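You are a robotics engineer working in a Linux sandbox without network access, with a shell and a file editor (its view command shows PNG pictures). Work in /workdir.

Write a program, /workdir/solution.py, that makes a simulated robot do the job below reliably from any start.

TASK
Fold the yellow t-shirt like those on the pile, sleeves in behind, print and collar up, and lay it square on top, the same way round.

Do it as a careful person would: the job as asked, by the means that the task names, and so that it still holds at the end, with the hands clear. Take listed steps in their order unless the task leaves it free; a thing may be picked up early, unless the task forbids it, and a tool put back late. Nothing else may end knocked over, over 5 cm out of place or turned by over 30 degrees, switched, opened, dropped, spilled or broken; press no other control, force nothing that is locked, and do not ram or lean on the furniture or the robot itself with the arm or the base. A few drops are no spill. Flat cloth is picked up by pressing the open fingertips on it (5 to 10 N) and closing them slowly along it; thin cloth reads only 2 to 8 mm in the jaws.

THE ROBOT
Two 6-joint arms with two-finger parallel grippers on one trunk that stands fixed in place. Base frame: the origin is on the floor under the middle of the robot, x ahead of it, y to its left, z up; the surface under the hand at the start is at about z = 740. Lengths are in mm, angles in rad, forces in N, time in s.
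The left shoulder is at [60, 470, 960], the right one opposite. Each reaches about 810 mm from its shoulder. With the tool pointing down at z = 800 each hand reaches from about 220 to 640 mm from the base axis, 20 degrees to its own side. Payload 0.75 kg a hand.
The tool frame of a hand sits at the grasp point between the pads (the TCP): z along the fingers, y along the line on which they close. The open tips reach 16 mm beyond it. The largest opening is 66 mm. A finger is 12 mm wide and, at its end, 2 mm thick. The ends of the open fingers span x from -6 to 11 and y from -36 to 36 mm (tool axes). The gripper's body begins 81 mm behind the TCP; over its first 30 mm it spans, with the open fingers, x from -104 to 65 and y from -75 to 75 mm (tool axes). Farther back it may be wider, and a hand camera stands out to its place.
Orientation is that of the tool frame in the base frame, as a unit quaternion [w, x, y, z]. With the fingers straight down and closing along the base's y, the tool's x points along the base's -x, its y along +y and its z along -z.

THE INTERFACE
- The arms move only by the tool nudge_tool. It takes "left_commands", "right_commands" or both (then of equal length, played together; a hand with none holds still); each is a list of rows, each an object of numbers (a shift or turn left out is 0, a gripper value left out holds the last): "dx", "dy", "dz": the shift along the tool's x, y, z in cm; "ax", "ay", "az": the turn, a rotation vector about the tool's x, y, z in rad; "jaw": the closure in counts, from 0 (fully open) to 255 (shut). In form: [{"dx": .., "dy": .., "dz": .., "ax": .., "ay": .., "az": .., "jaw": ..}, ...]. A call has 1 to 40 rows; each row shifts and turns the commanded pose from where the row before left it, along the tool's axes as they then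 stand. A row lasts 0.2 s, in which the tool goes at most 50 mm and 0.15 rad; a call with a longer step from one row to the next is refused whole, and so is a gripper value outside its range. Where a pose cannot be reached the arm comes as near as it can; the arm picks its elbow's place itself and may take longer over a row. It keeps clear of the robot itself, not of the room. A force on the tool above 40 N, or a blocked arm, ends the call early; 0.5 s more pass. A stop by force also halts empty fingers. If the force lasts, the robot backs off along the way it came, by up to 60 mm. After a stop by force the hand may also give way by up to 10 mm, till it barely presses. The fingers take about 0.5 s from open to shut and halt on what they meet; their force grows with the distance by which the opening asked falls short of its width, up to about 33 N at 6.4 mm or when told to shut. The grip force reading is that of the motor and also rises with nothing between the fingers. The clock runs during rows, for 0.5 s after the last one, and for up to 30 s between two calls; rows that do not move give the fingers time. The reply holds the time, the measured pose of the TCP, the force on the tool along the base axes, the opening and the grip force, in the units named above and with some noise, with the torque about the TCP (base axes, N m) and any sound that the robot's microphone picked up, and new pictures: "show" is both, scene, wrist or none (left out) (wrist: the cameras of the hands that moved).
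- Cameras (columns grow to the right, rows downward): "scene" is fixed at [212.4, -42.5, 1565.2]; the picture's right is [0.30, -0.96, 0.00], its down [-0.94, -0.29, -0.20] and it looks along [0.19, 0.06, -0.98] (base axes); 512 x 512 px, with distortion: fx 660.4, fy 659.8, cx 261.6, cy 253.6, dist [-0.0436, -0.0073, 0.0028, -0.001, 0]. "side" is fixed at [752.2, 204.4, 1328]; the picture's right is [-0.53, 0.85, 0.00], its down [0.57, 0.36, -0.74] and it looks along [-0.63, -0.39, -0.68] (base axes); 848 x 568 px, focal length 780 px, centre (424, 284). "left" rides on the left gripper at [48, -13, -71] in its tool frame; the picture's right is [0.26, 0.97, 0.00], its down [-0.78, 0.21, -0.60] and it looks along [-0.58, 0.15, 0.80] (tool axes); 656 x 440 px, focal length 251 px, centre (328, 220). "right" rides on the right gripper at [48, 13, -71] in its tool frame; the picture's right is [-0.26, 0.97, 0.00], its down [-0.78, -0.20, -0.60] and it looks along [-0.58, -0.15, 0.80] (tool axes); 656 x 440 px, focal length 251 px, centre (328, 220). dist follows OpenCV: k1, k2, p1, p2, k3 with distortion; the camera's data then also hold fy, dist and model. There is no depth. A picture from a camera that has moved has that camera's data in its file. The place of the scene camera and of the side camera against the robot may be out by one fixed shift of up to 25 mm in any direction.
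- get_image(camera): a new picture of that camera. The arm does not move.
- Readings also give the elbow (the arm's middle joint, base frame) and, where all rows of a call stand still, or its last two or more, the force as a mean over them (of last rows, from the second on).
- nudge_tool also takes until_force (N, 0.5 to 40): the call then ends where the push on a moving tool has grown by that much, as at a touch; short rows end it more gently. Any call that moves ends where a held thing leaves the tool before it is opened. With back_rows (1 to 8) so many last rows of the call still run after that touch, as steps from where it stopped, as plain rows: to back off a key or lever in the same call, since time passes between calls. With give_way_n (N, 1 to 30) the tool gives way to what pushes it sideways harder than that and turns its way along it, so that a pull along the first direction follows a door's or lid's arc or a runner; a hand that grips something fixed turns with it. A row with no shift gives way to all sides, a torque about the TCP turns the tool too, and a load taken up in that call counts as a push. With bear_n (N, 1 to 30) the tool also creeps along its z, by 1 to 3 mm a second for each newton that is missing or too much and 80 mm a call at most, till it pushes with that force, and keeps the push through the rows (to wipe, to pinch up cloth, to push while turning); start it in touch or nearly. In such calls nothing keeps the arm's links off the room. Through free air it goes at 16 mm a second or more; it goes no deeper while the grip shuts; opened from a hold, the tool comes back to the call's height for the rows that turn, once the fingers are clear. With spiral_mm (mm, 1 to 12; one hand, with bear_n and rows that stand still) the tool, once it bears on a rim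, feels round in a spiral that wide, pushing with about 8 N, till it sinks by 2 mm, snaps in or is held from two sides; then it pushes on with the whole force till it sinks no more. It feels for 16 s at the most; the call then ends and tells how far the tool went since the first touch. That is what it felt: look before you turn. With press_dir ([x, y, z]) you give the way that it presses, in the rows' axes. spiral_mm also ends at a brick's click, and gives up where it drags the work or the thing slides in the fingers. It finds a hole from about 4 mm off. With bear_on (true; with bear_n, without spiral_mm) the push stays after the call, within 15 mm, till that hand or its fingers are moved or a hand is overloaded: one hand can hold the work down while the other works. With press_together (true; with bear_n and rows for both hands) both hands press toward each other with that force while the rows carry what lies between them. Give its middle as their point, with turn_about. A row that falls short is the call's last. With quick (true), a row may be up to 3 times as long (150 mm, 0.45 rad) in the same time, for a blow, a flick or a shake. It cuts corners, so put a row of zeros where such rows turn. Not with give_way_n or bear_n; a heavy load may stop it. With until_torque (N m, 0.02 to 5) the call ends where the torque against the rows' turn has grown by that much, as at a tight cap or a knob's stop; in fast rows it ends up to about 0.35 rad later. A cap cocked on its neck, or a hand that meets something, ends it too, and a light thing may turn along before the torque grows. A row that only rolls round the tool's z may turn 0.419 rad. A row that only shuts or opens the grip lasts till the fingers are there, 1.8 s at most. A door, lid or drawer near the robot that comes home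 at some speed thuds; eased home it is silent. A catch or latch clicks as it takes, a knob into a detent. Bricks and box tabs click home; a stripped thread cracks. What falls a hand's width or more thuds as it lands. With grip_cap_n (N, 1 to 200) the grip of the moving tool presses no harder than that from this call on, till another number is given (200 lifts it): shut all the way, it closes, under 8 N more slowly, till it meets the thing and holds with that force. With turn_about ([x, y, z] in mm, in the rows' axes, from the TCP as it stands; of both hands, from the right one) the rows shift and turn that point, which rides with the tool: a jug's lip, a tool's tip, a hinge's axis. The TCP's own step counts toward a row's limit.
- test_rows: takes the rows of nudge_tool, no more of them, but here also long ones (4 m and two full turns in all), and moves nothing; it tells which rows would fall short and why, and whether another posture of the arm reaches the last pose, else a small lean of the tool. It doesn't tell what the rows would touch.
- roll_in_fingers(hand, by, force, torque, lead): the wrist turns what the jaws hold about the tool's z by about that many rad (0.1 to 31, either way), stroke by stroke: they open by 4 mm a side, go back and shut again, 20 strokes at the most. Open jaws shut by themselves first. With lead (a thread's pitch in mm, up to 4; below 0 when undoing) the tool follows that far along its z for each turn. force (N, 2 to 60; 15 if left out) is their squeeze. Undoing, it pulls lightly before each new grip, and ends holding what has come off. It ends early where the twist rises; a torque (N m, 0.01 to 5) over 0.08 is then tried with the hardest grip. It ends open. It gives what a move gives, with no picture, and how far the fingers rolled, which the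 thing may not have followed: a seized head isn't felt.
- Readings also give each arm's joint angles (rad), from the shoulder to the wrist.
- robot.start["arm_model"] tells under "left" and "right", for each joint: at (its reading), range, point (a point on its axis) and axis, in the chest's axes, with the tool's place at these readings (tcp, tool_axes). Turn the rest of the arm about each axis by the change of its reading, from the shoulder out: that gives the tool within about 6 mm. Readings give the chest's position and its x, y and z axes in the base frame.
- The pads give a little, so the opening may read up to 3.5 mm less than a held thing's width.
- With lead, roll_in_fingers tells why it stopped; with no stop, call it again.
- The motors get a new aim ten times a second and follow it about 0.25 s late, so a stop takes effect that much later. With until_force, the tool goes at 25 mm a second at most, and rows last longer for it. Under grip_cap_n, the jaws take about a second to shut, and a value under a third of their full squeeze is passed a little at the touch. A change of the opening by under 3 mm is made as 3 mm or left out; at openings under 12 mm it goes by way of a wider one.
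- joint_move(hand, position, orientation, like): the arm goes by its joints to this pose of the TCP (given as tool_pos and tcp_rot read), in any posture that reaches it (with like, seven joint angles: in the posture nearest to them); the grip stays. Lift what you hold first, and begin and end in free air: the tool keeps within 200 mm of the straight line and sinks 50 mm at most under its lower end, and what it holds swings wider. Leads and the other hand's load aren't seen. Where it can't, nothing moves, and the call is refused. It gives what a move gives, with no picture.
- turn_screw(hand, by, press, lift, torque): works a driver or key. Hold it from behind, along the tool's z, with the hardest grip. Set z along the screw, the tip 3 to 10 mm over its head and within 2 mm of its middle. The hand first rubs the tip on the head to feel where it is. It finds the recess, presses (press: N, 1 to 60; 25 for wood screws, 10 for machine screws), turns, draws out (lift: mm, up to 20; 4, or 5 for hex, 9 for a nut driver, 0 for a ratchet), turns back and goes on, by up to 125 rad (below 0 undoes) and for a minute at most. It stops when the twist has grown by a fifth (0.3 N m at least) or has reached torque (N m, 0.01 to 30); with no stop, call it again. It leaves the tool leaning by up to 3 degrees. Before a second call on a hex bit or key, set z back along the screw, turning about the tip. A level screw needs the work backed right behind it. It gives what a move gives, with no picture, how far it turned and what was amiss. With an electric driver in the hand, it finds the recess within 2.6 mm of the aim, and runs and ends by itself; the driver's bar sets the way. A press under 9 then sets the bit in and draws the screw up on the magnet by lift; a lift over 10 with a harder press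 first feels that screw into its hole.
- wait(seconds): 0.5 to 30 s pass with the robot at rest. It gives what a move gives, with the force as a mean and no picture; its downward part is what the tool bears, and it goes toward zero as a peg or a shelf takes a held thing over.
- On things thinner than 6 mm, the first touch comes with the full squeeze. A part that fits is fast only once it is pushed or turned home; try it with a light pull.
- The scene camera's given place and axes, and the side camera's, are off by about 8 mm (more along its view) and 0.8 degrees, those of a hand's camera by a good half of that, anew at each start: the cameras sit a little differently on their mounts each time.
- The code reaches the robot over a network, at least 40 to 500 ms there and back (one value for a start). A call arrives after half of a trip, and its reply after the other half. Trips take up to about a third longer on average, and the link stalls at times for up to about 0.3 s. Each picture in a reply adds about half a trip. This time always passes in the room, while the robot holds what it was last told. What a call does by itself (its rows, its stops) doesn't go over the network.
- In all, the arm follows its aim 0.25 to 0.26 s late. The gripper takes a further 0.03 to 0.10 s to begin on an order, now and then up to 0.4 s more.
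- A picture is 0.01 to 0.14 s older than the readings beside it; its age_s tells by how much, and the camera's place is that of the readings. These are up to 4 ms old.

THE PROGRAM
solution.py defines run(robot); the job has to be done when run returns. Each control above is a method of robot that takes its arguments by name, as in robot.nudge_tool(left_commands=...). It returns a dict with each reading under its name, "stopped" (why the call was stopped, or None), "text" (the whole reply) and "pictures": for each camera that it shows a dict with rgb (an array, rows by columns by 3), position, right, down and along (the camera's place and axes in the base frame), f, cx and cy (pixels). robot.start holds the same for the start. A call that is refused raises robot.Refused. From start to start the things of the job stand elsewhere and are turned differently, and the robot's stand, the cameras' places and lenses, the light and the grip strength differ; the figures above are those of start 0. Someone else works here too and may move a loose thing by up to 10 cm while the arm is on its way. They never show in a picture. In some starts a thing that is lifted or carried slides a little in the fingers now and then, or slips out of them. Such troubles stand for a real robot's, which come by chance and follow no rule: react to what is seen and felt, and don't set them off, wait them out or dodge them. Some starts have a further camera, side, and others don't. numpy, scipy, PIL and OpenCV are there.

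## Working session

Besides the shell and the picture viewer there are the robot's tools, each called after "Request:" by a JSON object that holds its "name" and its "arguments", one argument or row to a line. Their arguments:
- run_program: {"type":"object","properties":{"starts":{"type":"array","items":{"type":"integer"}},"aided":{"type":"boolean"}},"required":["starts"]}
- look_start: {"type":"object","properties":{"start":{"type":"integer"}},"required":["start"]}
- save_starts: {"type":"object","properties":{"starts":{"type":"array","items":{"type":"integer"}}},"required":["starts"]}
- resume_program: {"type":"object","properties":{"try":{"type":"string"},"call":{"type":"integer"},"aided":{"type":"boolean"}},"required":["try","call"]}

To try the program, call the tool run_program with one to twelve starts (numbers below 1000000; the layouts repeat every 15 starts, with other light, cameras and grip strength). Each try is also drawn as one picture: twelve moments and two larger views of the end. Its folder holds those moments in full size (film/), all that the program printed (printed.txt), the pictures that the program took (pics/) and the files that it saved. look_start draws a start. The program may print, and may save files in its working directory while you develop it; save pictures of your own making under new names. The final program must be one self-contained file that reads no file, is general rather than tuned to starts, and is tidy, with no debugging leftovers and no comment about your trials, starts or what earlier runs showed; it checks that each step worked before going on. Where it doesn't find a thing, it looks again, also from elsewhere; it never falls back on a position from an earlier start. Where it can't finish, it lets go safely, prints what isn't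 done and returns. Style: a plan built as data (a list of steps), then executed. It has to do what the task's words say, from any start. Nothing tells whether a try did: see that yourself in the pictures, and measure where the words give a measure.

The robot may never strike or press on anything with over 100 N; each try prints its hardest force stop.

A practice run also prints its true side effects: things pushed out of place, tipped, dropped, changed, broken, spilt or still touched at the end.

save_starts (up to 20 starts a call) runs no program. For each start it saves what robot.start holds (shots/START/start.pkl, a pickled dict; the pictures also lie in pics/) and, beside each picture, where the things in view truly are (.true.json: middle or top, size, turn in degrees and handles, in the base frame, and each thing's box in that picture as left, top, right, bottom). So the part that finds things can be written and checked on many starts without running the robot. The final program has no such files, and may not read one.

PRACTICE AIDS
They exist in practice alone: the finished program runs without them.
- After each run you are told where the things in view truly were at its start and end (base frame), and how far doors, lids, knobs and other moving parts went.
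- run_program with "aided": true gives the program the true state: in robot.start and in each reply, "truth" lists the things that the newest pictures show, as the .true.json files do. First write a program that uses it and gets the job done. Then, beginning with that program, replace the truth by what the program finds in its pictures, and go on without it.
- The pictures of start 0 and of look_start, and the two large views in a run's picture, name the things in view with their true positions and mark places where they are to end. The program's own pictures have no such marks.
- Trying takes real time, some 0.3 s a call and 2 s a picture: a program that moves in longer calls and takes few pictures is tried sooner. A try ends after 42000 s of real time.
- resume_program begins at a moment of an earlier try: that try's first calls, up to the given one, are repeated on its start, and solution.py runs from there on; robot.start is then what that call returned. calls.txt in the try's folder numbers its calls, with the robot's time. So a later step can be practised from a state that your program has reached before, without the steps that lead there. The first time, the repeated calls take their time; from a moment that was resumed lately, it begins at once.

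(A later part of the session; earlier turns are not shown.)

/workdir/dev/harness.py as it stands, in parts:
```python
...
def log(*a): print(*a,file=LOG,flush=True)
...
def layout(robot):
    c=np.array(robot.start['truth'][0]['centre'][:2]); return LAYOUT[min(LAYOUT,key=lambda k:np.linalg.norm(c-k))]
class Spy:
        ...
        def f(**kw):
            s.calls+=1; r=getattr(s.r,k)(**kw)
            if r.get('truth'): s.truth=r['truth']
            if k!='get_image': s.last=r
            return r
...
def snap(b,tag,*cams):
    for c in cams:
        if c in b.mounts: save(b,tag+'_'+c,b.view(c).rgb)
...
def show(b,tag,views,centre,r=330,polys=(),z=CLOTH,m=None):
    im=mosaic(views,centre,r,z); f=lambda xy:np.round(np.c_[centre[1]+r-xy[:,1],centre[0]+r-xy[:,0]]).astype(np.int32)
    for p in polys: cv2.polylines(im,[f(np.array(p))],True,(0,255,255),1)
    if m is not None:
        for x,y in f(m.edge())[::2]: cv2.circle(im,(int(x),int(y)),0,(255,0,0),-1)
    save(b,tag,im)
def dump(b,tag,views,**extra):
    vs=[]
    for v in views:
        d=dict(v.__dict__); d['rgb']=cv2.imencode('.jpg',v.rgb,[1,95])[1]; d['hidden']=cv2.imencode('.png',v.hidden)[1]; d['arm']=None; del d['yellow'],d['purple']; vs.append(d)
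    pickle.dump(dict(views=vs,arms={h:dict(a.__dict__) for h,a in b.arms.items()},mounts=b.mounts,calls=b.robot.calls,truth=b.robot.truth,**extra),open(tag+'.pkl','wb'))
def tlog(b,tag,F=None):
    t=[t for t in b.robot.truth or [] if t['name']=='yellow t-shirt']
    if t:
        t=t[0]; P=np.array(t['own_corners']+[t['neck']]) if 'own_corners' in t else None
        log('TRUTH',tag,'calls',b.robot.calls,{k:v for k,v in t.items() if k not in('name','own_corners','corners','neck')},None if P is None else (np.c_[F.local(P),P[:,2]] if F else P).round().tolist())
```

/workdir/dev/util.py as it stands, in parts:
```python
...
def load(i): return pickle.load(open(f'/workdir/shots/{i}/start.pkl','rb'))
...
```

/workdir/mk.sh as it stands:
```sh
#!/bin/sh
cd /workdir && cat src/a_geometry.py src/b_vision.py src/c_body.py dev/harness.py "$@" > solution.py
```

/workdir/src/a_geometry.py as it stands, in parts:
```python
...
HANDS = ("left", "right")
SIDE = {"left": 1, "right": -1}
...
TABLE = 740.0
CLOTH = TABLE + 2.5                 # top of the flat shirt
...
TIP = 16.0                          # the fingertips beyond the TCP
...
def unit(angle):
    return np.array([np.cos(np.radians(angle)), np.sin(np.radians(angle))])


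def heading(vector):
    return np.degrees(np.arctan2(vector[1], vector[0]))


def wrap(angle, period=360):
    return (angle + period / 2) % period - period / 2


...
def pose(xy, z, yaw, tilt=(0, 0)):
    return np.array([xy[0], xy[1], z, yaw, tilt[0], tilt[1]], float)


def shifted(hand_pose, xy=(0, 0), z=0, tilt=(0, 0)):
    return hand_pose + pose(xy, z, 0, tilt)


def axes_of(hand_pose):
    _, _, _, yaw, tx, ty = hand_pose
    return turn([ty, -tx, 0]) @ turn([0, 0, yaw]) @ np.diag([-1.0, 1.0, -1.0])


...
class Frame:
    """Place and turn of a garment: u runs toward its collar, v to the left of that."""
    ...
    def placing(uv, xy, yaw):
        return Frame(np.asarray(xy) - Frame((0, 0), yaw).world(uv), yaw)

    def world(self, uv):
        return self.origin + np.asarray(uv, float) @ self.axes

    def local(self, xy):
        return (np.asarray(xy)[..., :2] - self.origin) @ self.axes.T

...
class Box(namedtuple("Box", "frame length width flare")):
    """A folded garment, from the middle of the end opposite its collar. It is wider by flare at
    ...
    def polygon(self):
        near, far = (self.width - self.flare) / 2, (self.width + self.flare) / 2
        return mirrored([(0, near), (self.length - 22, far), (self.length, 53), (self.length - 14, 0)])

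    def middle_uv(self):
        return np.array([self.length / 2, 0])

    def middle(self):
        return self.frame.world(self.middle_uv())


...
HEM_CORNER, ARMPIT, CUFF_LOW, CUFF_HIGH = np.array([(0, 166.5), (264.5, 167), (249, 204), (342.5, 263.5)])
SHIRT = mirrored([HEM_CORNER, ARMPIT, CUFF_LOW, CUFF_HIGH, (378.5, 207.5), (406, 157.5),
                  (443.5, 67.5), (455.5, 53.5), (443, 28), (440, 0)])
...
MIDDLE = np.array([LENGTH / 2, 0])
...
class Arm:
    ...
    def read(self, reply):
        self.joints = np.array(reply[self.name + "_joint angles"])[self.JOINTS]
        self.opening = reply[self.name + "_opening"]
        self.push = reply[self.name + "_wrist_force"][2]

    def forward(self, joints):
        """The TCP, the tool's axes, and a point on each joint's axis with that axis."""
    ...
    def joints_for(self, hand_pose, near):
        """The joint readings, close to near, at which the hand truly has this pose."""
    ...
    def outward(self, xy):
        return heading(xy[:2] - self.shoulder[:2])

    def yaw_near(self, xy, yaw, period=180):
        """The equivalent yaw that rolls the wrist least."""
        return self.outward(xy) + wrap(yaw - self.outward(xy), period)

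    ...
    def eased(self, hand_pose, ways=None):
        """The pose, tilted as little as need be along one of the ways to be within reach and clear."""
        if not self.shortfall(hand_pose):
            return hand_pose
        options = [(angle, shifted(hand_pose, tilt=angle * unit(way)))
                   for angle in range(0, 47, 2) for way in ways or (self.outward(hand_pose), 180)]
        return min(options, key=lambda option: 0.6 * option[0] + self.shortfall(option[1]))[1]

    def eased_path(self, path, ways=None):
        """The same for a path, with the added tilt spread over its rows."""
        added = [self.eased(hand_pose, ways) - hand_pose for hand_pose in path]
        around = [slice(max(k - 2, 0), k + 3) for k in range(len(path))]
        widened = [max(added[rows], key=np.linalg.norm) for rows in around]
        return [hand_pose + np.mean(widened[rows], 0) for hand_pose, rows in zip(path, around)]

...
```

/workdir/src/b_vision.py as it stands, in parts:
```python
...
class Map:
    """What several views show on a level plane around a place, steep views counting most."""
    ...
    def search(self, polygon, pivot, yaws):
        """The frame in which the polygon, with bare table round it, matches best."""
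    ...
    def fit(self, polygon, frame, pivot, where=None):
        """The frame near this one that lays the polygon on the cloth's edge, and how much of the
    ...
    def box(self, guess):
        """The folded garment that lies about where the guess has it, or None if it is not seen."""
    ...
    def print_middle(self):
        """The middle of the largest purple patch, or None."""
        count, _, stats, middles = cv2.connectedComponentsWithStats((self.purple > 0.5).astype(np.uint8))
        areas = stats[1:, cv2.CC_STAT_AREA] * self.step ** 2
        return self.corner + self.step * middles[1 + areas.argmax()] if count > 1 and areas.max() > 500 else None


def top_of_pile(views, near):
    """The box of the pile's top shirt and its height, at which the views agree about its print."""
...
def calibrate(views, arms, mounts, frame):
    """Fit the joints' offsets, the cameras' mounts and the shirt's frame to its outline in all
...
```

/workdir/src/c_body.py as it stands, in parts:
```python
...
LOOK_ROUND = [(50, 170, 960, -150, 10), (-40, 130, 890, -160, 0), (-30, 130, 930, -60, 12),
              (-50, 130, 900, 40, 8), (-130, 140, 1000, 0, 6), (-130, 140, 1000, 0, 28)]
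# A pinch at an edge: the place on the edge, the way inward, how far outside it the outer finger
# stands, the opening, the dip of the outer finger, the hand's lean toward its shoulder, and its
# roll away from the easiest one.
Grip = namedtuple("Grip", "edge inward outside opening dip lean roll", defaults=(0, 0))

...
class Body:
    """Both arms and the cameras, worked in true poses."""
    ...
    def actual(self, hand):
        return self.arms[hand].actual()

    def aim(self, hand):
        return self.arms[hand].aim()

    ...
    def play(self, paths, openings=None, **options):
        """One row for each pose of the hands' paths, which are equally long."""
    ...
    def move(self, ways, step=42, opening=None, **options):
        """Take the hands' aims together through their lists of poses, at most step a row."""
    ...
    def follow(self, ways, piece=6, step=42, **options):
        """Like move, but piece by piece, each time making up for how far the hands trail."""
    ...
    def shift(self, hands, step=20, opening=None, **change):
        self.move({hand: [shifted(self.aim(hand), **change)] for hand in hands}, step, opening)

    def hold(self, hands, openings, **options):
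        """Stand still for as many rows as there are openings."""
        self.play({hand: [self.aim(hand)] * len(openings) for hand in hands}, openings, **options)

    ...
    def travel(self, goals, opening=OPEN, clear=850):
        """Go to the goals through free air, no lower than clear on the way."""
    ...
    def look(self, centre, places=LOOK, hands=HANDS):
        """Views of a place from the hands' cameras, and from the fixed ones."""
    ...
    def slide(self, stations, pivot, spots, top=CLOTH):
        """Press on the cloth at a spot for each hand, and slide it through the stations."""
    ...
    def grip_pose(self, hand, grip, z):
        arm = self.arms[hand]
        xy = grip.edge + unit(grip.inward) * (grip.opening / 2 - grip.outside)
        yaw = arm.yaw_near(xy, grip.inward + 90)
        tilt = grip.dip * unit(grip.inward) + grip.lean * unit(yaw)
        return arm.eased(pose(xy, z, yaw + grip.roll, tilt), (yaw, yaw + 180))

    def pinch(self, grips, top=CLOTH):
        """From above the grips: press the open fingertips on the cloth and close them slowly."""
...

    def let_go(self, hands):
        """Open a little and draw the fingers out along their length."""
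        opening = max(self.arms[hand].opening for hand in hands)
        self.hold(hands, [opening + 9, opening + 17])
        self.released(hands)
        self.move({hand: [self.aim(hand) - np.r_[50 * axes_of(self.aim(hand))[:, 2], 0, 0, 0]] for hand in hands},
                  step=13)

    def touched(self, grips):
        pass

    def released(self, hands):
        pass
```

View /workdir/tmp/m.png

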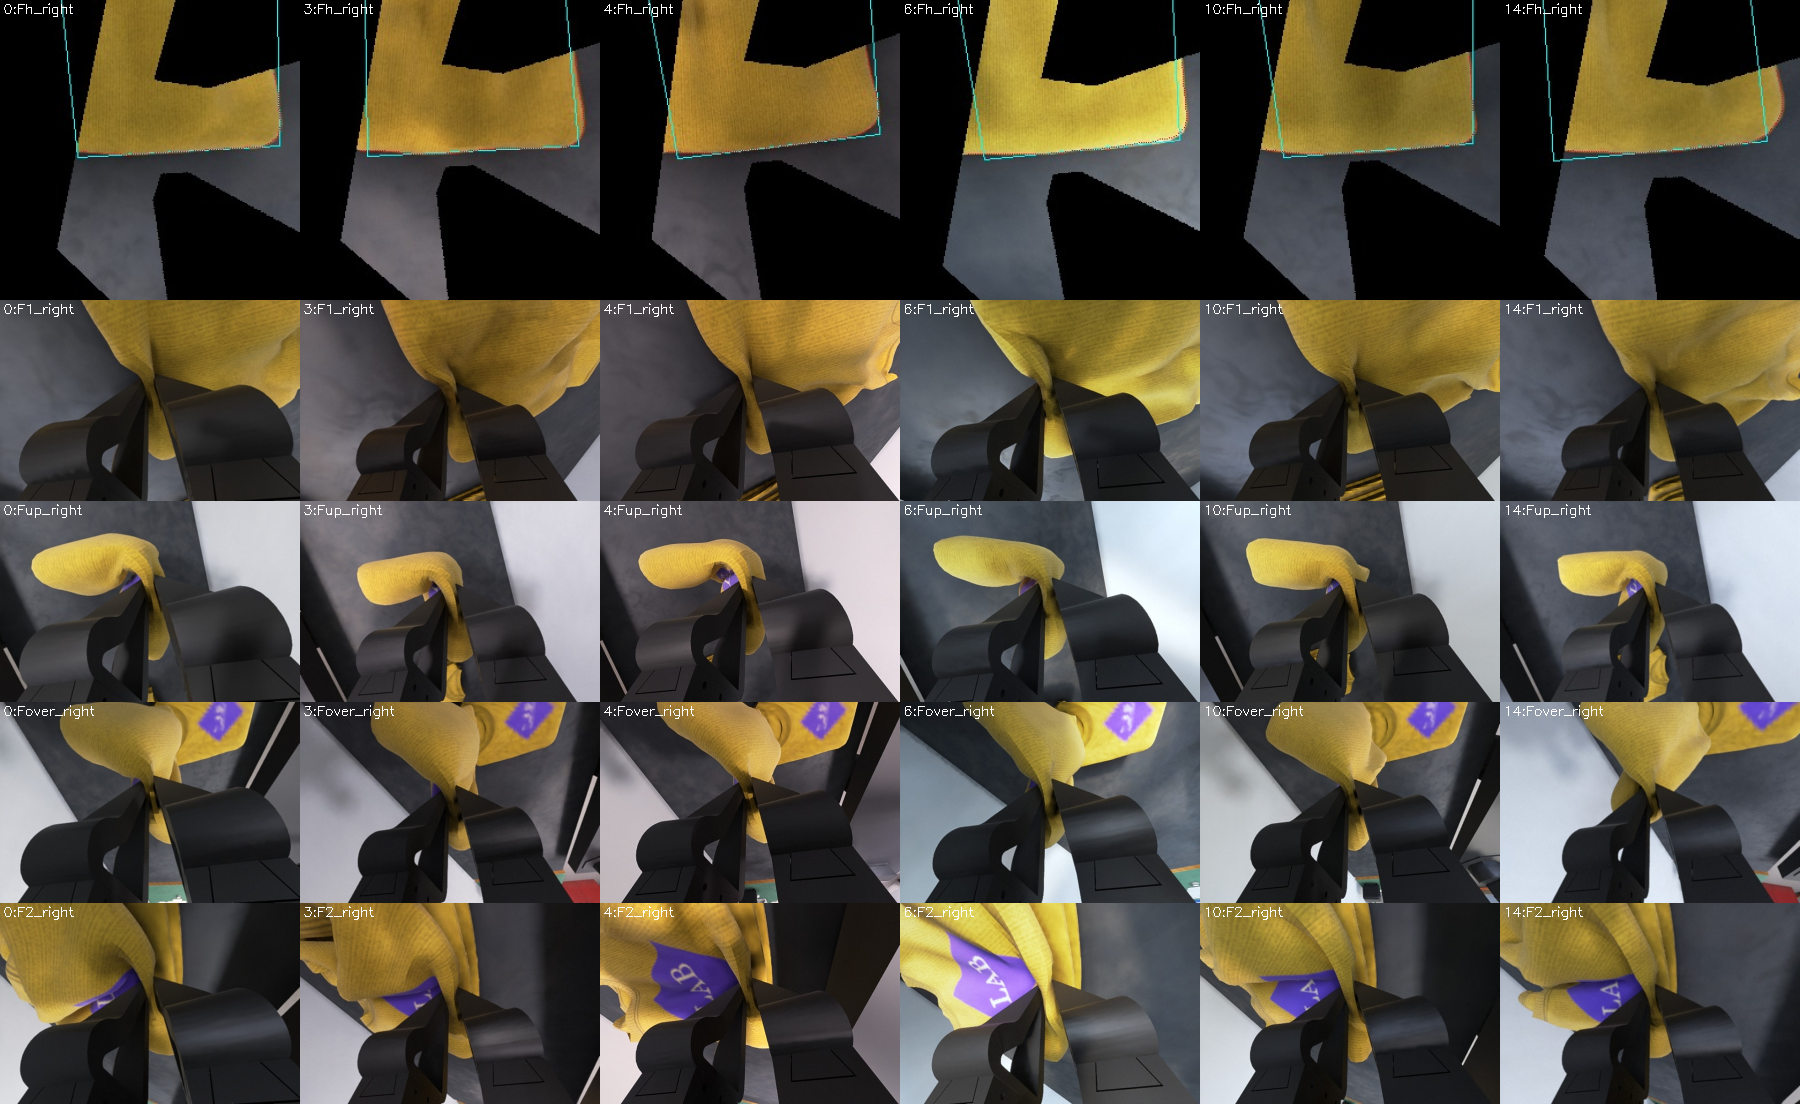

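```bash
cd /workdir; python3 - <<'E'
import re
s=open('src/c_body.py').read()
s=s.replace('''# stands, the opening, the dip of the outer finger, the hand's lean toward its shoulder, and its
# roll away from the easiest one.
Grip = namedtuple("Grip", "edge inward outside opening dip lean roll", defaults=(0, 0))''','''# stands, the opening, the dip of the outer finger, about the hand's yaw, and its lean toward
# its shoulder.
Grip = namedtuple("Grip", "edge inward outside opening dip facing lean", defaults=(0,))''')
s=s.replace('''        yaw = arm.yaw_near(xy, grip.inward + 90)
''','''        yaw = grip.facing + wrap(grip.inward + 90 - grip.facing, 180)
''').replace("pose(xy, z, yaw + grip.roll, tilt)","pose(xy, z, yaw, tilt)")
a=s.index("    def let_go"); b=s.index("    def touched")
s=s[:a]+'''    def let_go(self, ways, sweep=0):
        """Open a little, stroke the held edge flat along the way, and draw the fingers out."""
        opening = max(self.arms[hand].opening for hand in ways)
        stroke = [(0.15, 0), (0.3, 0), (0.65, 1), (1, 3)] if sweep else [(0, 0), (0, 0)]
        self.play({hand: [shifted(self.aim(hand), share * sweep * way, rise) for share, rise in stroke]
                   for hand, way in ways.items()}, [opening + 9] + [opening + 17] * (len(stroke) - 1))
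        self.released(ways)
        self.move({hand: [self.aim(hand) - np.r_[50 * axes_of(self.aim(hand))[:, 2], 0, 0, 0]] for hand in ways},
                  step=13)

'''+s[b:]
open('src/c_body.py','w').write(s)
E
cat >> dev/harness.py <<'E'
def pano(b,tag,pile,top,h=300):
    R='right'; arm=b.arms[R]; c=pile.middle(); vs=[]
    for t in (-18,-2,14,30):
        p=pose((0,0),0,90,t*unit(90)); p[:3]=np.r_[c,top+h]-axes_of(p)@np.array([48,13,-71-TIP]); b.travel({R:arm.eased(p)}); vs.append(b.view(R))
    show(b,tag,vs,c,180,[pile.frame.world(pile.polygon())],z=top+12); return vs
E
cat > dev/e11.py <<'E'
KEYS='pos twist sweep h tilt hsweep hopen lift lay ltilt fopen fsweep'.split()
VAR={0:(.6,65,20,8,30,20,32,'plain',45,45,46,20),1:(.7,65,0,8,30,0,32,'plain',45,20,46,0),2:(.6,40,20,8,30,20,32,'roll',45,45,46,20),3:(.7,65,20,12,30,20,38,'roll',45,20,60,20),
     4:(.6,65,0,8,30,0,38,'plain',110,45,46,0),5:(.6,65,28,10,20,28,32,'roll',110,45,46,20),6:(.7,40,20,8,30,20,32,'plain',45,60,60,20),8:(.7,65,20,6,42,20,32,'roll',0,45,46,0),
     9:(.6,65,12,8,30,12,32,'plain',0,45,46,20),10:(.75,65,20,8,30,28,32,'plain',0,20,60,20),11:(.6,65,20,14,42,20,28,'roll',70,30,40,0),14:(.5,65,20,8,30,12,32,'plain',70,45,52,20)}
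def arc(start,way,span,rise,tilt,twist=0,n=18):
    out=[]
    for t in np.arange(1,n+1)/n:
        c=np.cos(np.pi*t); p=shifted(start,way*span*(1-c)/2,(.425*span)*(.6*np.sin(np.pi*t)+.4*(1-abs(c)))+t*rise,-tilt*t*unit(heading(way)+twist/2)); p[3]+=twist*(1-c)/2; out.append(p)
    return out+out[-1:]
def grab(b,tag,polygon,F,make,top=CLOTH,least=1.2,sideways=True):
    todo=list(make(F)); used={}
    for attempt in range(2):
        G=make(F); b.travel({h:b.grip_pose(h,G[h],815) for h in todo},clear=815); grips={}
        for h in todo:
            view=b.view(h); m=Map([view],G[h].edge,170,z=top,step=1.0); g=F.local(G[h].edge)
            L,ok=m.fit(polygon,F,g,lambda uv:np.linalg.norm(uv-g,axis=1)<(100 if sideways else 60))
            log(tag,h,'local',L.world(g)-F.world(g),round(L.yaw-F.yaw,1),round(ok,2))
            if not sideways: L=Frame(F.world((F.local(L.origin)[0],0)),F.yaw)
            grips[h]=make(L)[h]; grips[h]=grips[h]._replace(outside=grips[h].outside-5*attempt)
            show(b,f'{tag}h_{h}',[view],G[h].edge,130,[L.world(polygon)],m=m,z=top)
        b.touched=lambda g:None; b.released=lambda g:snap(b,tag+'3',*g)
        b.pinch(grips,top); snap(b,tag+'1',*grips); used.update(grips)
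        todo=[h for h in todo if b.arms[h].opening<least]
        if not todo: break
        print(tag,'missed',todo)
        if attempt==0: b.hold(todo,[30]); b.shift(todo,z=50)
    return used
def side_fold(b,F,sg,v,tag):
    m=np.array([1,sg]); cin=heading(CUFF_HIGH-CUFF_LOW)-90
    used=grab(b,tag,SHIRT,F,lambda F:{'left':Grip(F.world((CUFF_LOW+v['pos']*(CUFF_HIGH-CUFF_LOW))*m),F.yaw+sg*cin,10,28,5,-90),'right':Grip(F.world((HEM_CORNER+(11,0))*m),F.yaw-sg*90,9,28,5,90)})
    way=unit(F.yaw-sg*90); g=used['left']; D=F.local(g.edge+18*unit(g.inward))[1]*sg-92
    paths={'left':arc(b.actual('left'),way,2*D-26,v['h']+(10 if sg<0 else 0),v['tilt'],-sg*v['twist']),'right':arc(b.actual('right'),way,138+4*sg,v['h'],v['tilt'])}
    try: b.follow({h:b.arms[h].eased_path(p) for h,p in paths.items()})
    except Stopped: pass
    snap(b,tag+'2',*HANDS); b.let_go({'left':unit(heading(way)-sg*v['twist']/2),'right':way},v['sweep'])
def locate(b,F,tag,where=None):
    c=F.world(MIDDLE); views=b.look(c); m=Map(views,c,340); G,ok=m.fit(SHIRT,F,MIDDLE,where)
    log(tag,'frame',G.world(MIDDLE),round(G.yaw,1),round(ok,2)); show(b,tag,views,c,330,[G.world(SHIRT)],m=m); dump(b,tag,views,frame=(G.origin,G.yaw)); tlog(b,tag,G)
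    return G
def measure(b,B,tag):
    c=B.middle(); views=b.look(c); m=Map(views,c,300,z=745); G=m.box(B._replace(frame=m.search(B.polygon(),B.middle_uv(),B.frame.yaw+np.arange(-15,16,3)))) or B
    log(tag,'box',G.frame.origin,round(G.frame.yaw,1),np.array(G[1:])); show(b,tag,views,c,260,[G.frame.world(G.polygon())],m=m,z=748); dump(b,tag,views,box=(G.frame.origin,G.frame.yaw,*G[1:])); tlog(b,tag,G.frame)
    return G
def half_fold(b,S,v):
    w=(S.width-S.flare)/2-20
    grab(b,'H',S.polygon(),S.frame,lambda F:{h:Grip(F.world((0,SIDE[h]*max(w,66))),F.yaw,10,v['hopen'],8,-90*SIDE[h],24) for h in HANDS},744)
    way=unit(S.frame.yaw); paths={}; end=S.length-195
    for h in HANDS:
        a=b.actual(h); P=[(0,20),(0,45),(-5,70),(-20,95),(-40,118),(-55,132),(-67,140),(-45,150),(-15,157),(15,162),(45,165)]+[(70+(end-70)*np.sin(t),22+143*np.cos(t)*(.75+.25*np.cos(t))) for t in np.linspace(0,np.pi/2,11)]
        paths[h]=b.arms[h].eased_path([shifted(a,s*way,z,-way*(8*min(k/3,1)+15*max(k-14,0)/8)) for k,(s,z) in enumerate(P+P[-1:])])
    try:
        b.follow({h:p[:7] for h,p in paths.items()},piece=7); b.follow({h:p[7:] for h,p in paths.items()})
    except Stopped: pass
    snap(b,'H2',*HANDS); b.let_go({h:way for h in HANDS},v['hsweep'])
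def stack(b,P,pile,top,v):
    R='right'; arm=b.arms[R]; b.travel({'left':pose((330,380),1000,-90)})
    grab(b,'F',P.polygon(),P.frame,lambda F:{R:Grip(F.world((0,0)),F.yaw,10,v['fopen'],10,-90)},749,sideways=False)
    a=b.actual(R); L=P.length-15; Z=top+L+25-a[2]; F=Frame(a[:2],P.frame.yaw)
    def along(p): return arm.eased(p,(p[3]+90,p[3]-90))
    if v['lift']=='plain': W=[(0,0,10,0,10),(3,0,30,0,8),(12,-3,60,3,5),(25,-10,100,10,0),(35,-25,150,22,0),(40,-55,200,35,0),(40,-100,250,48,0),(35,-170,Z,65,0)]
    else: W=[(0,0,10,0,10),(-35,-8,14,5,10),(-70,-22,16,12,8),(-100,-40,20,18,5),(-95,-40,50,18,-5),(-70,-35,85,18,-15),(-35,-28,125,18,-15),(-5,-30,170,24,-8),(15,-60,220,36,0),(25,-110,260,50,0),(30,-170,Z,65,0)]
    path=[along(pose(F.world((s,t)),a[2]+z,a[3]+y,k*unit(F.yaw+y))) for s,t,z,y,k in W]
    b.follow({R:path[:-4]},piece=12,step=18); snap(b,'Flift','side',R); b.follow({R:path[-4:]},piece=12,step=20)
    snap(b,'Fup','side',R); yaw=a[3]+180+wrap(pile.frame.yaw-P.frame.yaw); way=unit(pile.frame.yaw)
    s1=(pile.length-P.length)/2+15
    while np.linalg.norm(pile.frame.world((s1,0))-arm.shoulder[:2])<174: s1+=2
    room=lambda s:np.clip((np.linalg.norm(pile.frame.world((s,0))-arm.shoulder[:2])-176)/2,0,20+max(np.linalg.norm(pile.frame.world((s,0))-arm.shoulder[:2])-330,0)/4)
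    at=lambda s,h:along(pose(pile.frame.world((s,0)),top+h,yaw,min(v['ltilt'],room(s))*way)); E=pile.length; H=v['lay']; log('lay',s1,room(s1))
    if H:
        d=L-(top-TABLE)-H; pts=[(E+50+d*1.3,L+25),(E+50+d*1.3,L-(top-TABLE)+8)]+[(E+20+(30+d*1.3)*(1-t),H+(d+8)*(1-t)**1.3) for t in np.linspace(.15,1,7)]; cut=len(pts)
        pts+=[(E+20-(E+20-s1)*t,12+(H-12)*(1-t)**2) for t in np.linspace(.1,1,10)]
    else:
        pts=[(s1+L+40,L+25),(s1+L+40,L+5),(s1+L+25,L-12)]; cut=9
        for t in np.linspace(.06,1,16):
            x,z=.8*t+.2*np.sin(t*np.pi/2),.8*(1-t)+.2*np.cos(t*np.pi/2); pts.append((s1+(L+23)*(1-x),12+(L-26)*z))
    path=[at(*p) for p in pts]; mid=pose((430,min(path[0][1],-260)),path[0][2],(b.aim(R)[3]+yaw)/2)
    b.move({R:[mid,path[0],path[0]]},step=18); snap(b,'Fover','side',R)
    try:
        b.follow({R:path[1:cut]},step=25); snap(b,'Fedge','side',R); b.follow({R:path[cut:cut+4]},step=25); snap(b,'Fmid','side',R); b.follow({R:path[cut+4:]+path[-1:]},step=25)
    except Stopped: pass
    snap(b,'F2','side',R); b.let_go({R:-way},v['fsweep'] if np.linalg.norm(path[-1][:2]-arm.shoulder[:2])>225 else 0)
PILE_LOOK=[(0,-120,1060,90,5),(0,-120,1060,90,22),(110,0,1020,-150,10),(50,60,1040,-60,4)]
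def run(robot):
    v=dict(zip(KEYS,VAR[layout(robot)])); log(v); b=Body(Spy(robot))
    views=b.look(np.array([440,40.])); F=Map(views,(450,40),460,step=4).search(SHIRT,MIDDLE,range(0,360,4)); c=F.world(MIDDLE)
    views+=b.look(c,LOOK_ROUND); F,ok=calibrate(views,b.arms,b.mounts,F)
    log('cal',F.world(MIDDLE),F.yaw,ok); tlog(b,'cal',F)
    views=b.look(np.array([400,-400.]),[(-100,0,1060,0,t) for t in (0,17,34)],['right']); pc=Map(views,(420,-420),300,800).print_middle()
    views+=b.look(pc,PILE_LOOK,['right']); pile,top=top_of_pile([w for w in views if w.name=='right'],pc); log('pile',pile.middle(),pile.frame.yaw,pile[1:],top)
    dump(b,'pile',[],box=(pile.frame.origin,pile.frame.yaw,*pile[1:]),top=top)
    F=locate(b,F,'start'); T=Frame.placing(MIDDLE,(497,max(100,pile.middle()[1]+420)),90); spots={'right':np.array([30,-100.]),'left':np.array([355,155.])}; C=np.array([210,-45.]); d=spots['left']-spots['right']
    d=d/np.linalg.norm(d); al,be=np.linalg.solve(np.c_[d@F.axes,d@T.axes],T.world(C)-F.world(C)); mid=T.world(C-np.clip(be,-60,0)*d)
    b.slide([F,Frame.placing(C,mid,F.yaw),Frame.placing(C,mid,90),T],C,spots)
    F=locate(b,T,'turned')
    side_fold(b,F,1,v,'A'); F=locate(b,F,'foldA',lambda uv:uv[:,1]<30)
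    T=Frame.placing(MIDDLE,(326,150),90); b.slide([F,T],MIDDLE,{'right':np.array([50,60.]),'left':np.array([400,55.])},746)
    F=locate(b,T,'slid',lambda uv:uv[:,1]<30)
    side_fold(b,F,-1,v,'B'); S=measure(b,Box(F,448,185,0),'foldB')
    T=Frame((284,5),1); b.slide([S.frame,T],MIDDLE,{'right':np.array([40,-50.]),'left':np.array([365,65.])},748)
    S=measure(b,S._replace(frame=T),'back'); half_fold(b,S,v)
    P=measure(b,Box(Frame(S.frame.world((88,0)),S.frame.yaw),225,S.width,0),'half'); stack(b,P,pile,top+4,v)
    views=pano(b,'end',pile,top); dump(b,'end',views,box=(pile.frame.origin,pile.frame.yaw,*pile[1:]),top=top); tlog(b,'end',pile.frame); snap(b,'last','side')
E
./mk.sh dev/e11.py; cat dev/fake.py; mkdir -p tmp/f; for s in 5 2; do NW=6 python3 dev/fake.py $s 2>&1 | tail -14 | cut -c1-220; done
```

```text
"""Kinematic dry run: a fake robot that follows its commands and draws a flat shirt."""
import sys,os,pickle,numpy as np,cv2,copy
sys.path.insert(0,'/workdir/dev'); from util import load,truth
from scipy.spatial.transform import Rotation as Rot
os.makedirs('/workdir/tmp/fake',exist_ok=True); os.chdir('/workdir/tmp/fake')
S={}; exec(compile(open('/workdir/solution.py').read(),'solution.py','exec'),S); S['PRESSED']=0
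class Refused(Exception): pass
class Fake:
    Refused=Refused
    def __init__(s,i):
        s.start=load(i); s.start['truth']=s.T=truth(i); s.arms={h:S['Arm'](h,s.start) for h in('left','right')}; s.t=0; s.op={'left':66,'right':66}; s.warn=set()
        t=s.T[0]; c=np.array(t['own_corners'])[:,:2]; s.F=S['Frame']((c[0]+c[1])/2,S['heading'](c[1]-c[0])-90)
        T2=__import__('json').load(open(f'/workdir/shots/{i}/pics/000_right.true.json'))['things']; p=max([t for t in s.T+T2 if t['name'].startswith('folded')],key=lambda t:t['centre'][2]); s.P=S['Frame'](p['centre'],p['yaw']+90)
        s.cam={}
        for h,a in s.arms.items():
            p,R=a.forward(a.joints)[:2]; c=s.start['pictures'][h]; s.cam[h]=(R.T@(c['position']-p),R.T@np.array([c['right'],c['down'],c['along']]).T)
    def reply(s):
        r=dict(stopped=None,time_s=s.t,text='',pictures={},truth=s.T)
        for h,a in s.arms.items(): r.update({h+'_joint angles':np.insert(a.joints,2,0),h+'_opening':max(s.op[h],3),h+'_wrist_force':[0,0,9],h+'_grip_force':0})
        return r
    def wait(s,seconds): return s.reply()
    def nudge_tool(s,left_commands=None,right_commands=None,**kw):
        C={h:c for h,c in(('left',left_commands),('right',right_commands)) if c}; n=len(next(iter(C.values()))); assert all(len(c)==n for c in C.values()) and n<=40
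        before={h:a.actual() for h,a in s.arms.items()}
        for k in range(n):
            for h,c in C.items():
                r=c[k]; a=s.arms[h]; p,R=a.forward(a.joints)[:2]; d=np.array([r['dx'],r['dy'],r['dz']])*10; w=np.array([r['ax'],r['ay'],r['az']])
                if np.linalg.norm(d)>50 or np.linalg.norm(w)>.15: raise Refused(f'long row {d} {w}')
                p=p+R@d; R=R@Rot.from_rotvec(w).as_matrix(); f=R[:,2]; tilt=np.degrees(np.arccos(np.clip(-f[2],-1,1)))*S['unit'](S['heading'](f)); yaw=S['heading'](S['turn']([-tilt[1],tilt[0],0])@-R[:,0]); tip=p+16*f
                P=S['pose'](tip,tip[2],yaw,tilt); a.joints=a.joints_for(P,a.joints); rng=np.array(s.start['arm_model'][h]['range'])[a.JOINTS]
                if a.shortfall(P)>6: s.warn.add((h,'short',int(a.shortfall(P)),tuple(P.round(-1))))
                if ((a.joints<rng[:,0]+.05)|(a.joints>rng[:,1]-.05)).any(): s.warn.add((h,'joint',tuple(a.joints.round(1)),tuple(P.round(-1))))
                if 'jaw' in r: s.op[h]=66*(1-r['jaw']/255)
            bl,br=[a.balls()[6:] for a in s.arms.values()]; g=min(np.linalg.norm(p-q)-r1-r2 for p,r1 in bl for q,r2 in br)
            if g<-72: s.warn.add(('near',int(g),tuple(s.arms['left'].actual()[:3].round(-1)),tuple(s.arms['right'].actual()[:3].round(-1))))
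        if kw.get('bear_n') and len(C)==2:
            A=np.array([before[h][:2] for h in C]); B=np.array([s.arms[h].actual()[:2] for h in C]); dy=S['wrap'](S['heading'](B[1]-B[0])-S['heading'](A[1]-A[0])); s.F=S['Frame'].placing(s.F.local(A.mean(0)),B.mean(0),s.F.yaw+dy)
        s.t+=n*.2+.5; return s.reply()
    def get_image(s,camera):
        c=dict(s.start['pictures'][camera])
        if camera in s.arms:
            a=s.arms[camera]; p,R=a.forward(a.joints)[:2]; c['position']=p+R@s.cam[camera][0]; c['right'],c['down'],c['along']=(R@s.cam[camera][1]).T
        c['rgb']=np.full(c['rgb'].shape,60,np.uint8); v=S['View'](camera,c,{},np.zeros(6)); H,W=c['rgb'].shape[:2]; ray=v.rays(np.stack(np.meshgrid(np.arange(0,W,2.),np.arange(0,H,2.)),-1).reshape(-1,2)); im=np.full((len(ray),3),60,np.uint8)
        im[S['signed_distance'](s.F.local(v.ground(ray,742.5)),S['SHIRT'])*SG>0]=(200,160,55); uv=s.P.local(v.ground(ray,800)); im[(abs(uv)<(114,94)).all(1)]=(200,160,55); im[abs(uv-(-25,0)).sum(1)<50]=(130,80,210)
        c['rgb']=cv2.resize(im.reshape(H//2,W//2,3),(W,H)); r=s.reply(); r['pictures']={camera:c}; return r
SG=np.sign(S['signed_distance'](np.array([[200,0.]]),S['SHIRT']))[0]
for i in map(int,sys.argv[1:]):
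    r=Fake(i); S['run'](r); print(i,'time',round(r.t),'warnings',len(r.warn))
    for w in sorted(r.warn,key=str)[:int(os.environ.get('NW',8))]: print('   ',str(w).replace('np.float64',''))
5 time 248 warnings 43
    ('left', 'joint', ((0.5), (1.2), (0.6), (0.6), (1.3), (-1.2)), ((570.0), (90.0), (770.0), (-90.0), (-10.0), (-30.0)))
    ('left', 'joint', ((0.7), (1.2), (0.3), (-0.2), (1.8), (-1.5)), ((520.0), (160.0), (800.0), (-120.0), (-0.0), (20.0)))
    ('left', 'joint', ((0.7), (1.2), (0.4), (-0.2), (1.8), (-1.5)), ((520.0), (160.0), (790.0), (-120.0), (-0.0), (20.0)))
    ('left', 'joint', ((0.7), (1.3), (0.3), (-0.2), (1.8), (-1.5)), ((520.0), (160.0), (770.0), (-120.0), (-0.0), (20.0)))
    ('left', 'joint', ((0.7), (1.3), (0.3), (-0.2), (1.8), (-1.5)), ((520.0), (160.0), (780.0), (-120.0), (-0.0), (20.0)))
    ('left', 'joint', ((0.7), (1.3), (0.4), (-0.2), (1.7), (-1.5)), ((520.0), (160.0), (760.0), (-120.0), (-0.0), (20.0)))
2 time 247 warnings 36
    ('left', 'short', 11, ((520.0), (160.0), (830.0), (-100.0), (-0.0), (10.0)))
    ('left', 'short', 11, ((560.0), (100.0), (780.0), (-90.0), (-10.0), (-30.0)))
    ('left', 'short', 13, ((560.0), (90.0), (770.0), (-90.0), (-10.0), (-30.0)))
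    ('left', 'short', 14, ((520.0), (170.0), (760.0), (-100.0), (-10.0), (10.0)))
    ('left', 'short', 17, ((520.0), (170.0), (770.0), (-100.0), (-10.0), (10.0)))
    ('left', 'short', 20, ((520.0), (170.0), (780.0), (-100.0), (-10.0), (10.0)))
```

```bash
cd /workdir; python3 - <<'E'
import sys; sys.path.insert(0,'dev')
from util import load
import numpy as np
for i in (0,5,2):
    s=load(i); print(np.array(s['arm_model']['left']['range']).round(2).tolist(), np.array(s['arm_model']['left']['point'])[1]+s['chest position'])
E
NW=60 python3 dev/fake.py 5 | cut -c1-200 | sed 's/[()]//g'
```

```text
[[-3.05, 3.05], [-1.82, 1.22], [0.0, 0.0], [0.03, 3.11], [-3.05, 3.05], [-1.83, 2.2], [-3.05, 3.05]] [ 59.9 470.  960.1]
[[-3.05, 3.05], [-1.82, 1.22], [0.0, 0.0], [0.03, 3.11], [-3.05, 3.05], [-1.83, 2.2], [-3.05, 3.05]] [ 60.  470.1 959.9]
[[-3.05, 3.05], [-1.82, 1.22], [0.0, 0.0], [0.03, 3.11], [-3.05, 3.05], [-1.83, 2.2], [-3.05, 3.05]] [ 59.9 470.2 960. ]
5 time 248 warnings 43
    'left', 'joint', 0.5, 1.2, 0.6, 0.6, 1.3, -1.2, 570.0, 90.0, 770.0, -90.0, -10.0, -30.0
    'left', 'joint', 0.7, 1.2, 0.3, -0.2, 1.8, -1.5, 520.0, 160.0, 800.0, -120.0, -0.0, 20.0
    'left', 'joint', 0.7, 1.2, 0.4, -0.2, 1.8, -1.5, 520.0, 160.0, 790.0, -120.0, -0.0, 20.0
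    'left', 'joint', 0.7, 1.3, 0.3, -0.2, 1.8, -1.5, 520.0, 160.0, 770.0, -120.0, -0.0, 20.0
    'left', 'joint', 0.7, 1.3, 0.3, -0.2, 1.8, -1.5, 520.0, 160.0, 780.0, -120.0, -0.0, 20.0
    'left', 'joint', 0.7, 1.3, 0.4, -0.2, 1.7, -1.5, 520.0, 160.0, 760.0, -120.0, -0.0, 20.0
    'left', 'short', 11, 560.0, 90.0, 770.0, -90.0, -10.0, -30.0
    'left', 'short', 14, 520.0, 160.0, 830.0, -120.0, 0.0, 10.0
    'left', 'short', 15, 570.0, 110.0, 800.0, -90.0, -10.0, -30.0
    'left', 'short', 15, 570.0, 120.0, 810.0, -90.0, -10.0, -30.0
    'left', 'short', 17, 520.0, 170.0, 760.0, -120.0, -0.0, 20.0
    'left', 'short', 17, 570.0, 110.0, 790.0, -90.0, -10.0, -30.0
    'left', 'short', 18, 570.0, 100.0, 780.0, -90.0, -10.0, -30.0
    'left', 'short', 20, 570.0, 90.0, 770.0, -90.0, -10.0, -30.0
    'left', 'short', 27, 520.0, 160.0, 760.0, -120.0, -0.0, 20.0
    'left', 'short', 28, 520.0, 160.0, 790.0, -120.0, -0.0, 20.0
    'left', 'short', 29, 520.0, 160.0, 800.0, -120.0, -0.0, 20.0
    'left', 'short', 30, 520.0, 160.0, 770.0, -120.0, -0.0, 20.0
    'left', 'short', 30, 520.0, 160.0, 780.0, -120.0, -0.0, 20.0
    'left', 'short', 7, 510.0, 170.0, 760.0, -120.0, -0.0, 20.0
    'left', 'short', 8, 270.0, 90.0, 760.0, -90.0, 10.0, -20.0
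    'left', 'short', 8, 300.0, 210.0, 770.0, -60.0, 10.0, 10.0
    'right', 'joint', 0.5, 1.2, 0.5, 0.6, 1.2, -1.3, 570.0, -70.0, 770.0, 90.0, -0.0, 30.0
    'right', 'joint', 0.5, 1.2, 0.6, 0.6, 1.2, -1.3, 570.0, -80.0, 780.0, 90.0, -0.0, 30.0
    'right', 'joint', 0.6, 1.2, 0.3, 0.2, 1.7, -1.0, 510.0, -120.0, 800.0, 90.0, -10.0, 0.0
    'right', 'joint', 0.6, 1.2, 0.3, 0.2, 1.8, -1.0, 510.0, -120.0, 810.0, 90.0, -10.0, 0.0
    'right', 'joint', 0.6, 1.2, 0.4, 0.2, 1.7, -1.0, 510.0, -120.0, 780.0, 90.0, -10.0, 0.0
    'right', 'joint', 0.6, 1.2, 0.5, 0.2, 1.6, -1.0, 510.0, -120.0, 760.0, 90.0, -10.0, 0.0
    'right', 'joint', 0.6, 1.2, 0.5, 0.2, 1.6, -1.0, 510.0, -120.0, 770.0, 90.0, -10.0, 0.0
    'right', 'short', 12, 560.0, -70.0, 770.0, 90.0, -0.0, 30.0
    'right', 'short', 13, 580.0, -100.0, 810.0, 90.0, -0.0, 30.0
    'right', 'short', 14, 510.0, -120.0, 830.0, 90.0, -10.0, 10.0
    'right', 'short', 15, 500.0, -120.0, 760.0, 90.0, -10.0, 0.0
    'right', 'short', 15, 570.0, -90.0, 800.0, 90.0, -0.0, 30.0
    'right', 'short', 17, 570.0, -90.0, 790.0, 90.0, -0.0, 30.0
    'right', 'short', 19, 570.0, -80.0, 780.0, 90.0, -0.0, 30.0
    'right', 'short', 21, 570.0, -70.0, 770.0, 90.0, -0.0, 30.0
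    'right', 'short', 23, 510.0, -120.0, 760.0, 90.0, -10.0, 0.0
    'right', 'short', 25, 510.0, -120.0, 770.0, 90.0, -10.0, 0.0
    'right', 'short', 27, 510.0, -120.0, 780.0, 90.0, -10.0, 0.0
    'right', 'short', 29, 510.0, -120.0, 800.0, 90.0, -10.0, 0.0
    'right', 'short', 30, 510.0, -120.0, 810.0, 90.0, -10.0, 0.0
    'right', 'short', 7, 490.0, -120.0, 760.0, 90.0, -10.0, 0.0
```

```bash
cd /workdir; grep -v "settle" tmp/fake/log.txt | cut -c1-200 | sed -n '1,200p' | grep -A14 "TRUTH turned" | tail -13
```

```text
A right local [ 0.1 -0.1] 0.1 1.0
#89 t=92 w=3905 press>shift>move l [260.7 179.6 745.3 -57.5  -5.4  17.8] e[-0.1  0.1 -0.2] Fz9 o27.952941176470592 | r [ 335.6 -116.6  745.2   90.     5.1    0.1] e[ 0.   0.  -0.3] Fz9 o27.95294117647
#90 t=93 w=3905 pinch>press>hold l [260.7 179.6 745.3 -57.5  -5.4  17.8] e[-0.1 -0.  -0. ] Fz9 o27.952941176470592 | r [ 335.6 -116.6  745.2   90.     5.1    0.1] e[-0.  0. -0.] Fz9 o27.95294117647059
#91 t=95 w=3905 grab>pinch>hold l [260.7 179.6 745.3 -57.5  -5.4  17.8] e[-0.1 -0.  -0. ] Fz9 o3 | r [ 335.6 -116.6  745.2   90.     5.1    0.1] e[-0.  0. -0.] Fz9 o3
#94 t=97 w=3905 side_fold>follow>move l [320.4 179.6 821.9 -73.7 -10.9  21.4] e[-0.2  0.1  0.1] Fz9 o3 | r [ 371.1 -116.6  792.    90.    -1.5    0.1] e[-0.1 -0.   0. ] Fz9 o3
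#95 t=99 w=3905 side_fold>follow>move l [ 440.1  179.5  825.3 -106.2   -7.    18.3] e[-0.3  0.1  0.2] Fz9 o3 | r [ 442.1 -116.6  795.3   90.    -7.9    0.4] e[-0.1 -0.   0.1] Fz9 o3
#96 t=100 w=3905 side_fold>follow>move l [ 500.   179.4  755.4 -122.5   -3.8   16.4] e[-0.2  0.1  0.3] Fz9 o3 | r [ 477.7 -116.6  755.2   90.   -11.8    2.7] e[-0.  -0.   0.2] Fz9 o3
#97 t=101 w=3905 side_fold>follow>move l [ 499.9  179.4  755.3 -122.5   -3.8   16.4] e[-0.2  0.1  0.3] Fz9 o3 | r [ 477.6 -116.6  755.2   90.   -11.8    2.7] e[-0.  -0.   0.2] Fz9 o3
#100 t=102 w=3905 <module>>side_fold>let_go l [ 523.5  164.4  758.4 -122.5   -3.8   16.4] e[-0.2  0.1  0.4] Fz9 o19.929411764705886 | r [ 505.6 -116.7  758.2   90.   -11.8    2.7] e[-0.1 -0.   0.2] Fz
#103 t=104 w=3905 side_fold>let_go>move l [ 518.3  156.2  805.2 -122.4   -3.8   16.1] e[-0.3  0.2  0.4] Fz9 o19.929411764705886 | r [ 514.4 -120.   806.9   90.   -11.6    2.9] e[-0.2 -0.1  0.2] Fz9 o1
foldA frame [497.3 100. ] 90.0 1.0
TRUTH foldA calls 114 {'centre': [414.0, -38.0, 742.0], 'top_z': 748.0, 'lies_open': 1.0, 'box': [72, 25, 456, 392]} [[-73.0, 317.0, 742.0], [260.0, 312.0, 742.0], [340.0, -36.0, 743.0], [-164.0, -28.
#117 t=116 w=3907 press>shift>move r [436.9 -78.  749.1  55.    0.1   0.1] e[-0.3 -0.2  0.1] Fz9 o10.094117647058825 | l [442.2 272.4 749.1 -30.2   0.1  -0.1] e[-0.3  0.1  0.1] Fz9 o10.094117647058825
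```

```bash
cd /workdir; python3 - <<'E'
s=open('dev/e11.py').read()
s=s.replace("-tilt*t*unit(heading(way)+twist/2));","-t*(start[4:]+tilt*unit(heading(way)+twist/2)));")
s=s.replace("-way*(8*min(k/3,1)+15*max(k-14,0)/8))","-way*8*min(k/3,1))")
open('dev/e11.py','w').write(s)
s=open('src/c_body.py').read()
s=s.replace('''        self.play({hand: [shifted(self.aim(hand), share * sweep * way, rise) for share, rise in stroke]
                   for hand, way in ways.items()}, [opening + 9] + [opening + 17] * (len(stroke) - 1))
''','''        paths = {hand: [shifted(self.aim(hand), share * sweep * way, rise) for share, rise in stroke]
                 for hand, way in ways.items()}
        self.play({hand: self.arms[hand].eased_path(path) if sweep else path for hand, path in paths.items()},
                  [opening + 9] + [opening + 17] * (len(stroke) - 1))
''')
open('src/c_body.py','w').write(s)
E
./mk.sh dev/e11.py; for s in 0 1 2 3 4 5 6 8 9 10 11 14; do NW=60 python3 dev/fake.py $s 2>&1 | sed 's/[()]//g' | awk '/time|joint|near|Error|!!/ || ($3+0>12)' | cut -c1-150 | head -6; done
```

```text
0 time 244 warnings 7
    'right', 'joint', 0.1, 0.1, 2.4, 2.1, 0.1, -3.8, 460.0, -430.0, 830.0, 100.0, 40.0, 10.0
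    'right', 'joint', 0.1, 0.2, 2.2, 2.5, 0.1, -4.2, 530.0, -420.0, 850.0, 100.0, 40.0, 10.0
    'right', 'joint', 0.1, 0.2, 2.3, 2.6, 0.2, -4.3, 500.0, -420.0, 840.0, 100.0, 40.0, 10.0
    'right', 'joint', 0.1, 0.2, 2.4, 2.7, 0.2, -4.3, 480.0, -420.0, 840.0, 100.0, 40.0, 10.0
    'right', 'joint', 0.1, 0.3, 2.1, 1.7, 0.1, -3.4, 560.0, -410.0, 860.0, 100.0, 40.0, 10.0
1 time 244 warnings 5
2 time 247 warnings 8
    'right', 'joint', -0.1, 0.1, 2.4, 1.7, 0.1, -3.4, 460.0, -480.0, 840.0, 90.0, 40.0, 0.0
    'right', 'joint', -0.1, 0.1, 2.4, 2.6, 0.2, -4.3, 480.0, -480.0, 840.0, 90.0, 40.0, 0.0
    'right', 'joint', -0.1, 0.2, 2.1, 1.8, 0.1, -3.4, 550.0, -480.0, 870.0, 90.0, 50.0, 0.0
    'right', 'joint', -0.1, 0.2, 2.2, 2.2, 0.1, -3.8, 540.0, -480.0, 860.0, 90.0, 50.0, 0.0
    'right', 'joint', -0.1, 0.2, 2.2, 2.4, 0.1, -4.1, 530.0, -480.0, 860.0, 90.0, 50.0, 0.0
!! ['<module>', 'side_fold', 'let_go'] a move was refused long row [-1.4 -0.4 -1. ] [0.1 0.1 0. ]
    r=Fakei; S['run']r; printi,'time',roundr.t,'warnings',lenr.warn
4 time 241 warnings 1
5 time 247 warnings 1
!! ['<module>', 'side_fold', 'let_go'] a move was refused long row [-0.9  0.2 -1.2] [0.2 0.  0. ]
    r=Fakei; S['run']r; printi,'time',roundr.t,'warnings',lenr.warn
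!! ['<module>', 'side_fold', 'let_go'] a move was refused long row [-1.5 -0.3 -1.1] [0.2 0.1 0. ]
    r=Fakei; S['run']r; printi,'time',roundr.t,'warnings',lenr.warn
9 time 243 warnings 1
10 time 240 warnings 7
    'left', 'short', 14, 250.0, 210.0, 770.0, -60.0, 0.0, 10.0
!! ['<module>', 'side_fold', 'let_go'] a move was refused long row [-1.3 -0.3 -1.3] [0.1 0.1 0. ]
    r=Fakei; S['run']r; printi,'time',roundr.t,'warnings',lenr.warn
14 time 241 warnings 3
```

```bash
cd /workdir; python3 - <<'E'
s=open('dev/e11.py').read()
s=s.replace('''    try: b.follow({h:b.arms[h].eased_path(p) for h,p in paths.items()})
''','''    ways={'left':unit(heading(way)-sg*v['twist']/2),'right':way}
    try: b.follow({h:b.arms[h].eased_path(p+[shifted(p[-1],ways[h]*v['sweep'])])[:-1] for h,p in paths.items()})
''').replace("b.let_go({'left':unit(heading(way)-sg*v['twist']/2),'right':way},v['sweep'])","b.let_go(ways,v['sweep'])")
s=s.replace("for k,(s,z) in enumerate(P+P[-1:])])","for k,(s,z) in enumerate(P+P[-1:]+[(end+v['hsweep'],22)])])[:-1]")
s=s.replace('''    at=lambda s,h:along(pose(pile.frame.world((s,0)),top+h,yaw,min(v['ltilt'],room(s))*way)); E=''','''    def at(s,h):
        for t in np.arange(min(v['ltilt'],room(s)),-1,-1.5):
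            p=along(pose(pile.frame.world((s,0)),top+h,yaw,t*way)); tcp,tool,pts,ax=arm.forward(arm.joints_for(p,np.array([0,.3,1.6,0,1.,-1.5]))); f=pts[4]-pts[2]
            if heading((np.linalg.norm(tool[:2,2]),tool[2,2]))<heading((f[:2]@unit(arm.outward(p)),f[2]))-14: break
        return p
    E=''')
s=s.replace("    path=[at(*p) for p in pts];","    path=[at(*p) for p in pts]; log(np.array(path)[::2]);")
open('dev/e11.py','w').write(s)
s=open('src/c_body.py').read()
s=s.replace('''        self.play({hand: self.arms[hand].eased_path(path) if sweep else path for hand, path in paths.items()},
                  [opening + 9] + [opening + 17] * (len(stroke) - 1))
''','''        self.play(paths, [opening + 9] + [opening + 17] * (len(stroke) - 1))
''')
open('src/c_body.py','w').write(s)
E
./mk.sh dev/e11.py; for s in 0 1 2 3 4 5 6 8 9 10 11 14; do NW=60 python3 dev/fake.py $s 2>&1 | sed 's/[()]//g' | awk '/time|joint|near|Error|!!/ || ($3+0>12)' | cut -c1-150 | head -6; [ $s = 2 ] && grep -A11 "^lay" tmp/fake/log.txt; done
```

```text
0 time 244 warnings 4
1 time 244 warnings 5
2 time 247 warnings 5
    'left', 'short', 13, 530.0, 170.0, 810.0, -100.0, -10.0, -0.0
lay 17.35204124781879 18.519314944980863
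[[ 663.6 -475.8 1040.    92.5   45.     2. ]
 [ 639.6 -476.8  937.4   92.5   45.     2. ]
 [ 594.3 -478.8  901.6   92.5   40.5    1.8]
 [ 549.1 -480.9  871.    92.5   36.     1.6]
 [ 503.8 -482.9  850.    92.5   31.5    1.4]
 [ 457.3 -484.9  838.1   92.5   27.9    1.2]
 [ 410.9 -487.   828.9   92.5   23.8    1.1]
 [ 364.5 -489.1  822.3   92.5   20.     0.9]
 [ 318.1 -491.2  818.3   92.5   20.     0.9]
 [ 271.6 -493.2  817.    92.5   16.5    0.7]]
#233 t=229 w=4385 <module>>stack>move r [ 662.  -477.5 1039.1   92.4   45.2    2.2] e[-1.6 -1.7 -0.9] Fz9 o3
3 time 245 warnings 4
4 time 241 warnings 1
5 time 247 warnings 5
6 time 249 warnings 6
    'left', 'short', 13, 530.0, 180.0, 810.0, -100.0, -10.0, -0.0
8 time 246 warnings 10
    'right', 'short', 17, 310.0, -70.0, 780.0, 90.0, 40.0, 0.0
    'right', 'short', 17, 320.0, -70.0, 770.0, 90.0, 40.0, 0.0
9 time 243 warnings 2
10 time 240 warnings 9
    'left', 'short', 14, 250.0, 210.0, 770.0, -60.0, 0.0, 10.0
    'left', 'short', 14, 530.0, 200.0, 810.0, -120.0, -10.0, 10.0
11 time 247 warnings 8
    'right', 'short', 17, 320.0, -70.0, 780.0, 90.0, 40.0, 0.0
14 time 241 warnings 6
    'left', 'short', 13, 520.0, 180.0, 790.0, -120.0, -10.0, 10.0
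    'left', 'short', 16, 520.0, 170.0, 800.0, -120.0, -10.0, 10.0
```

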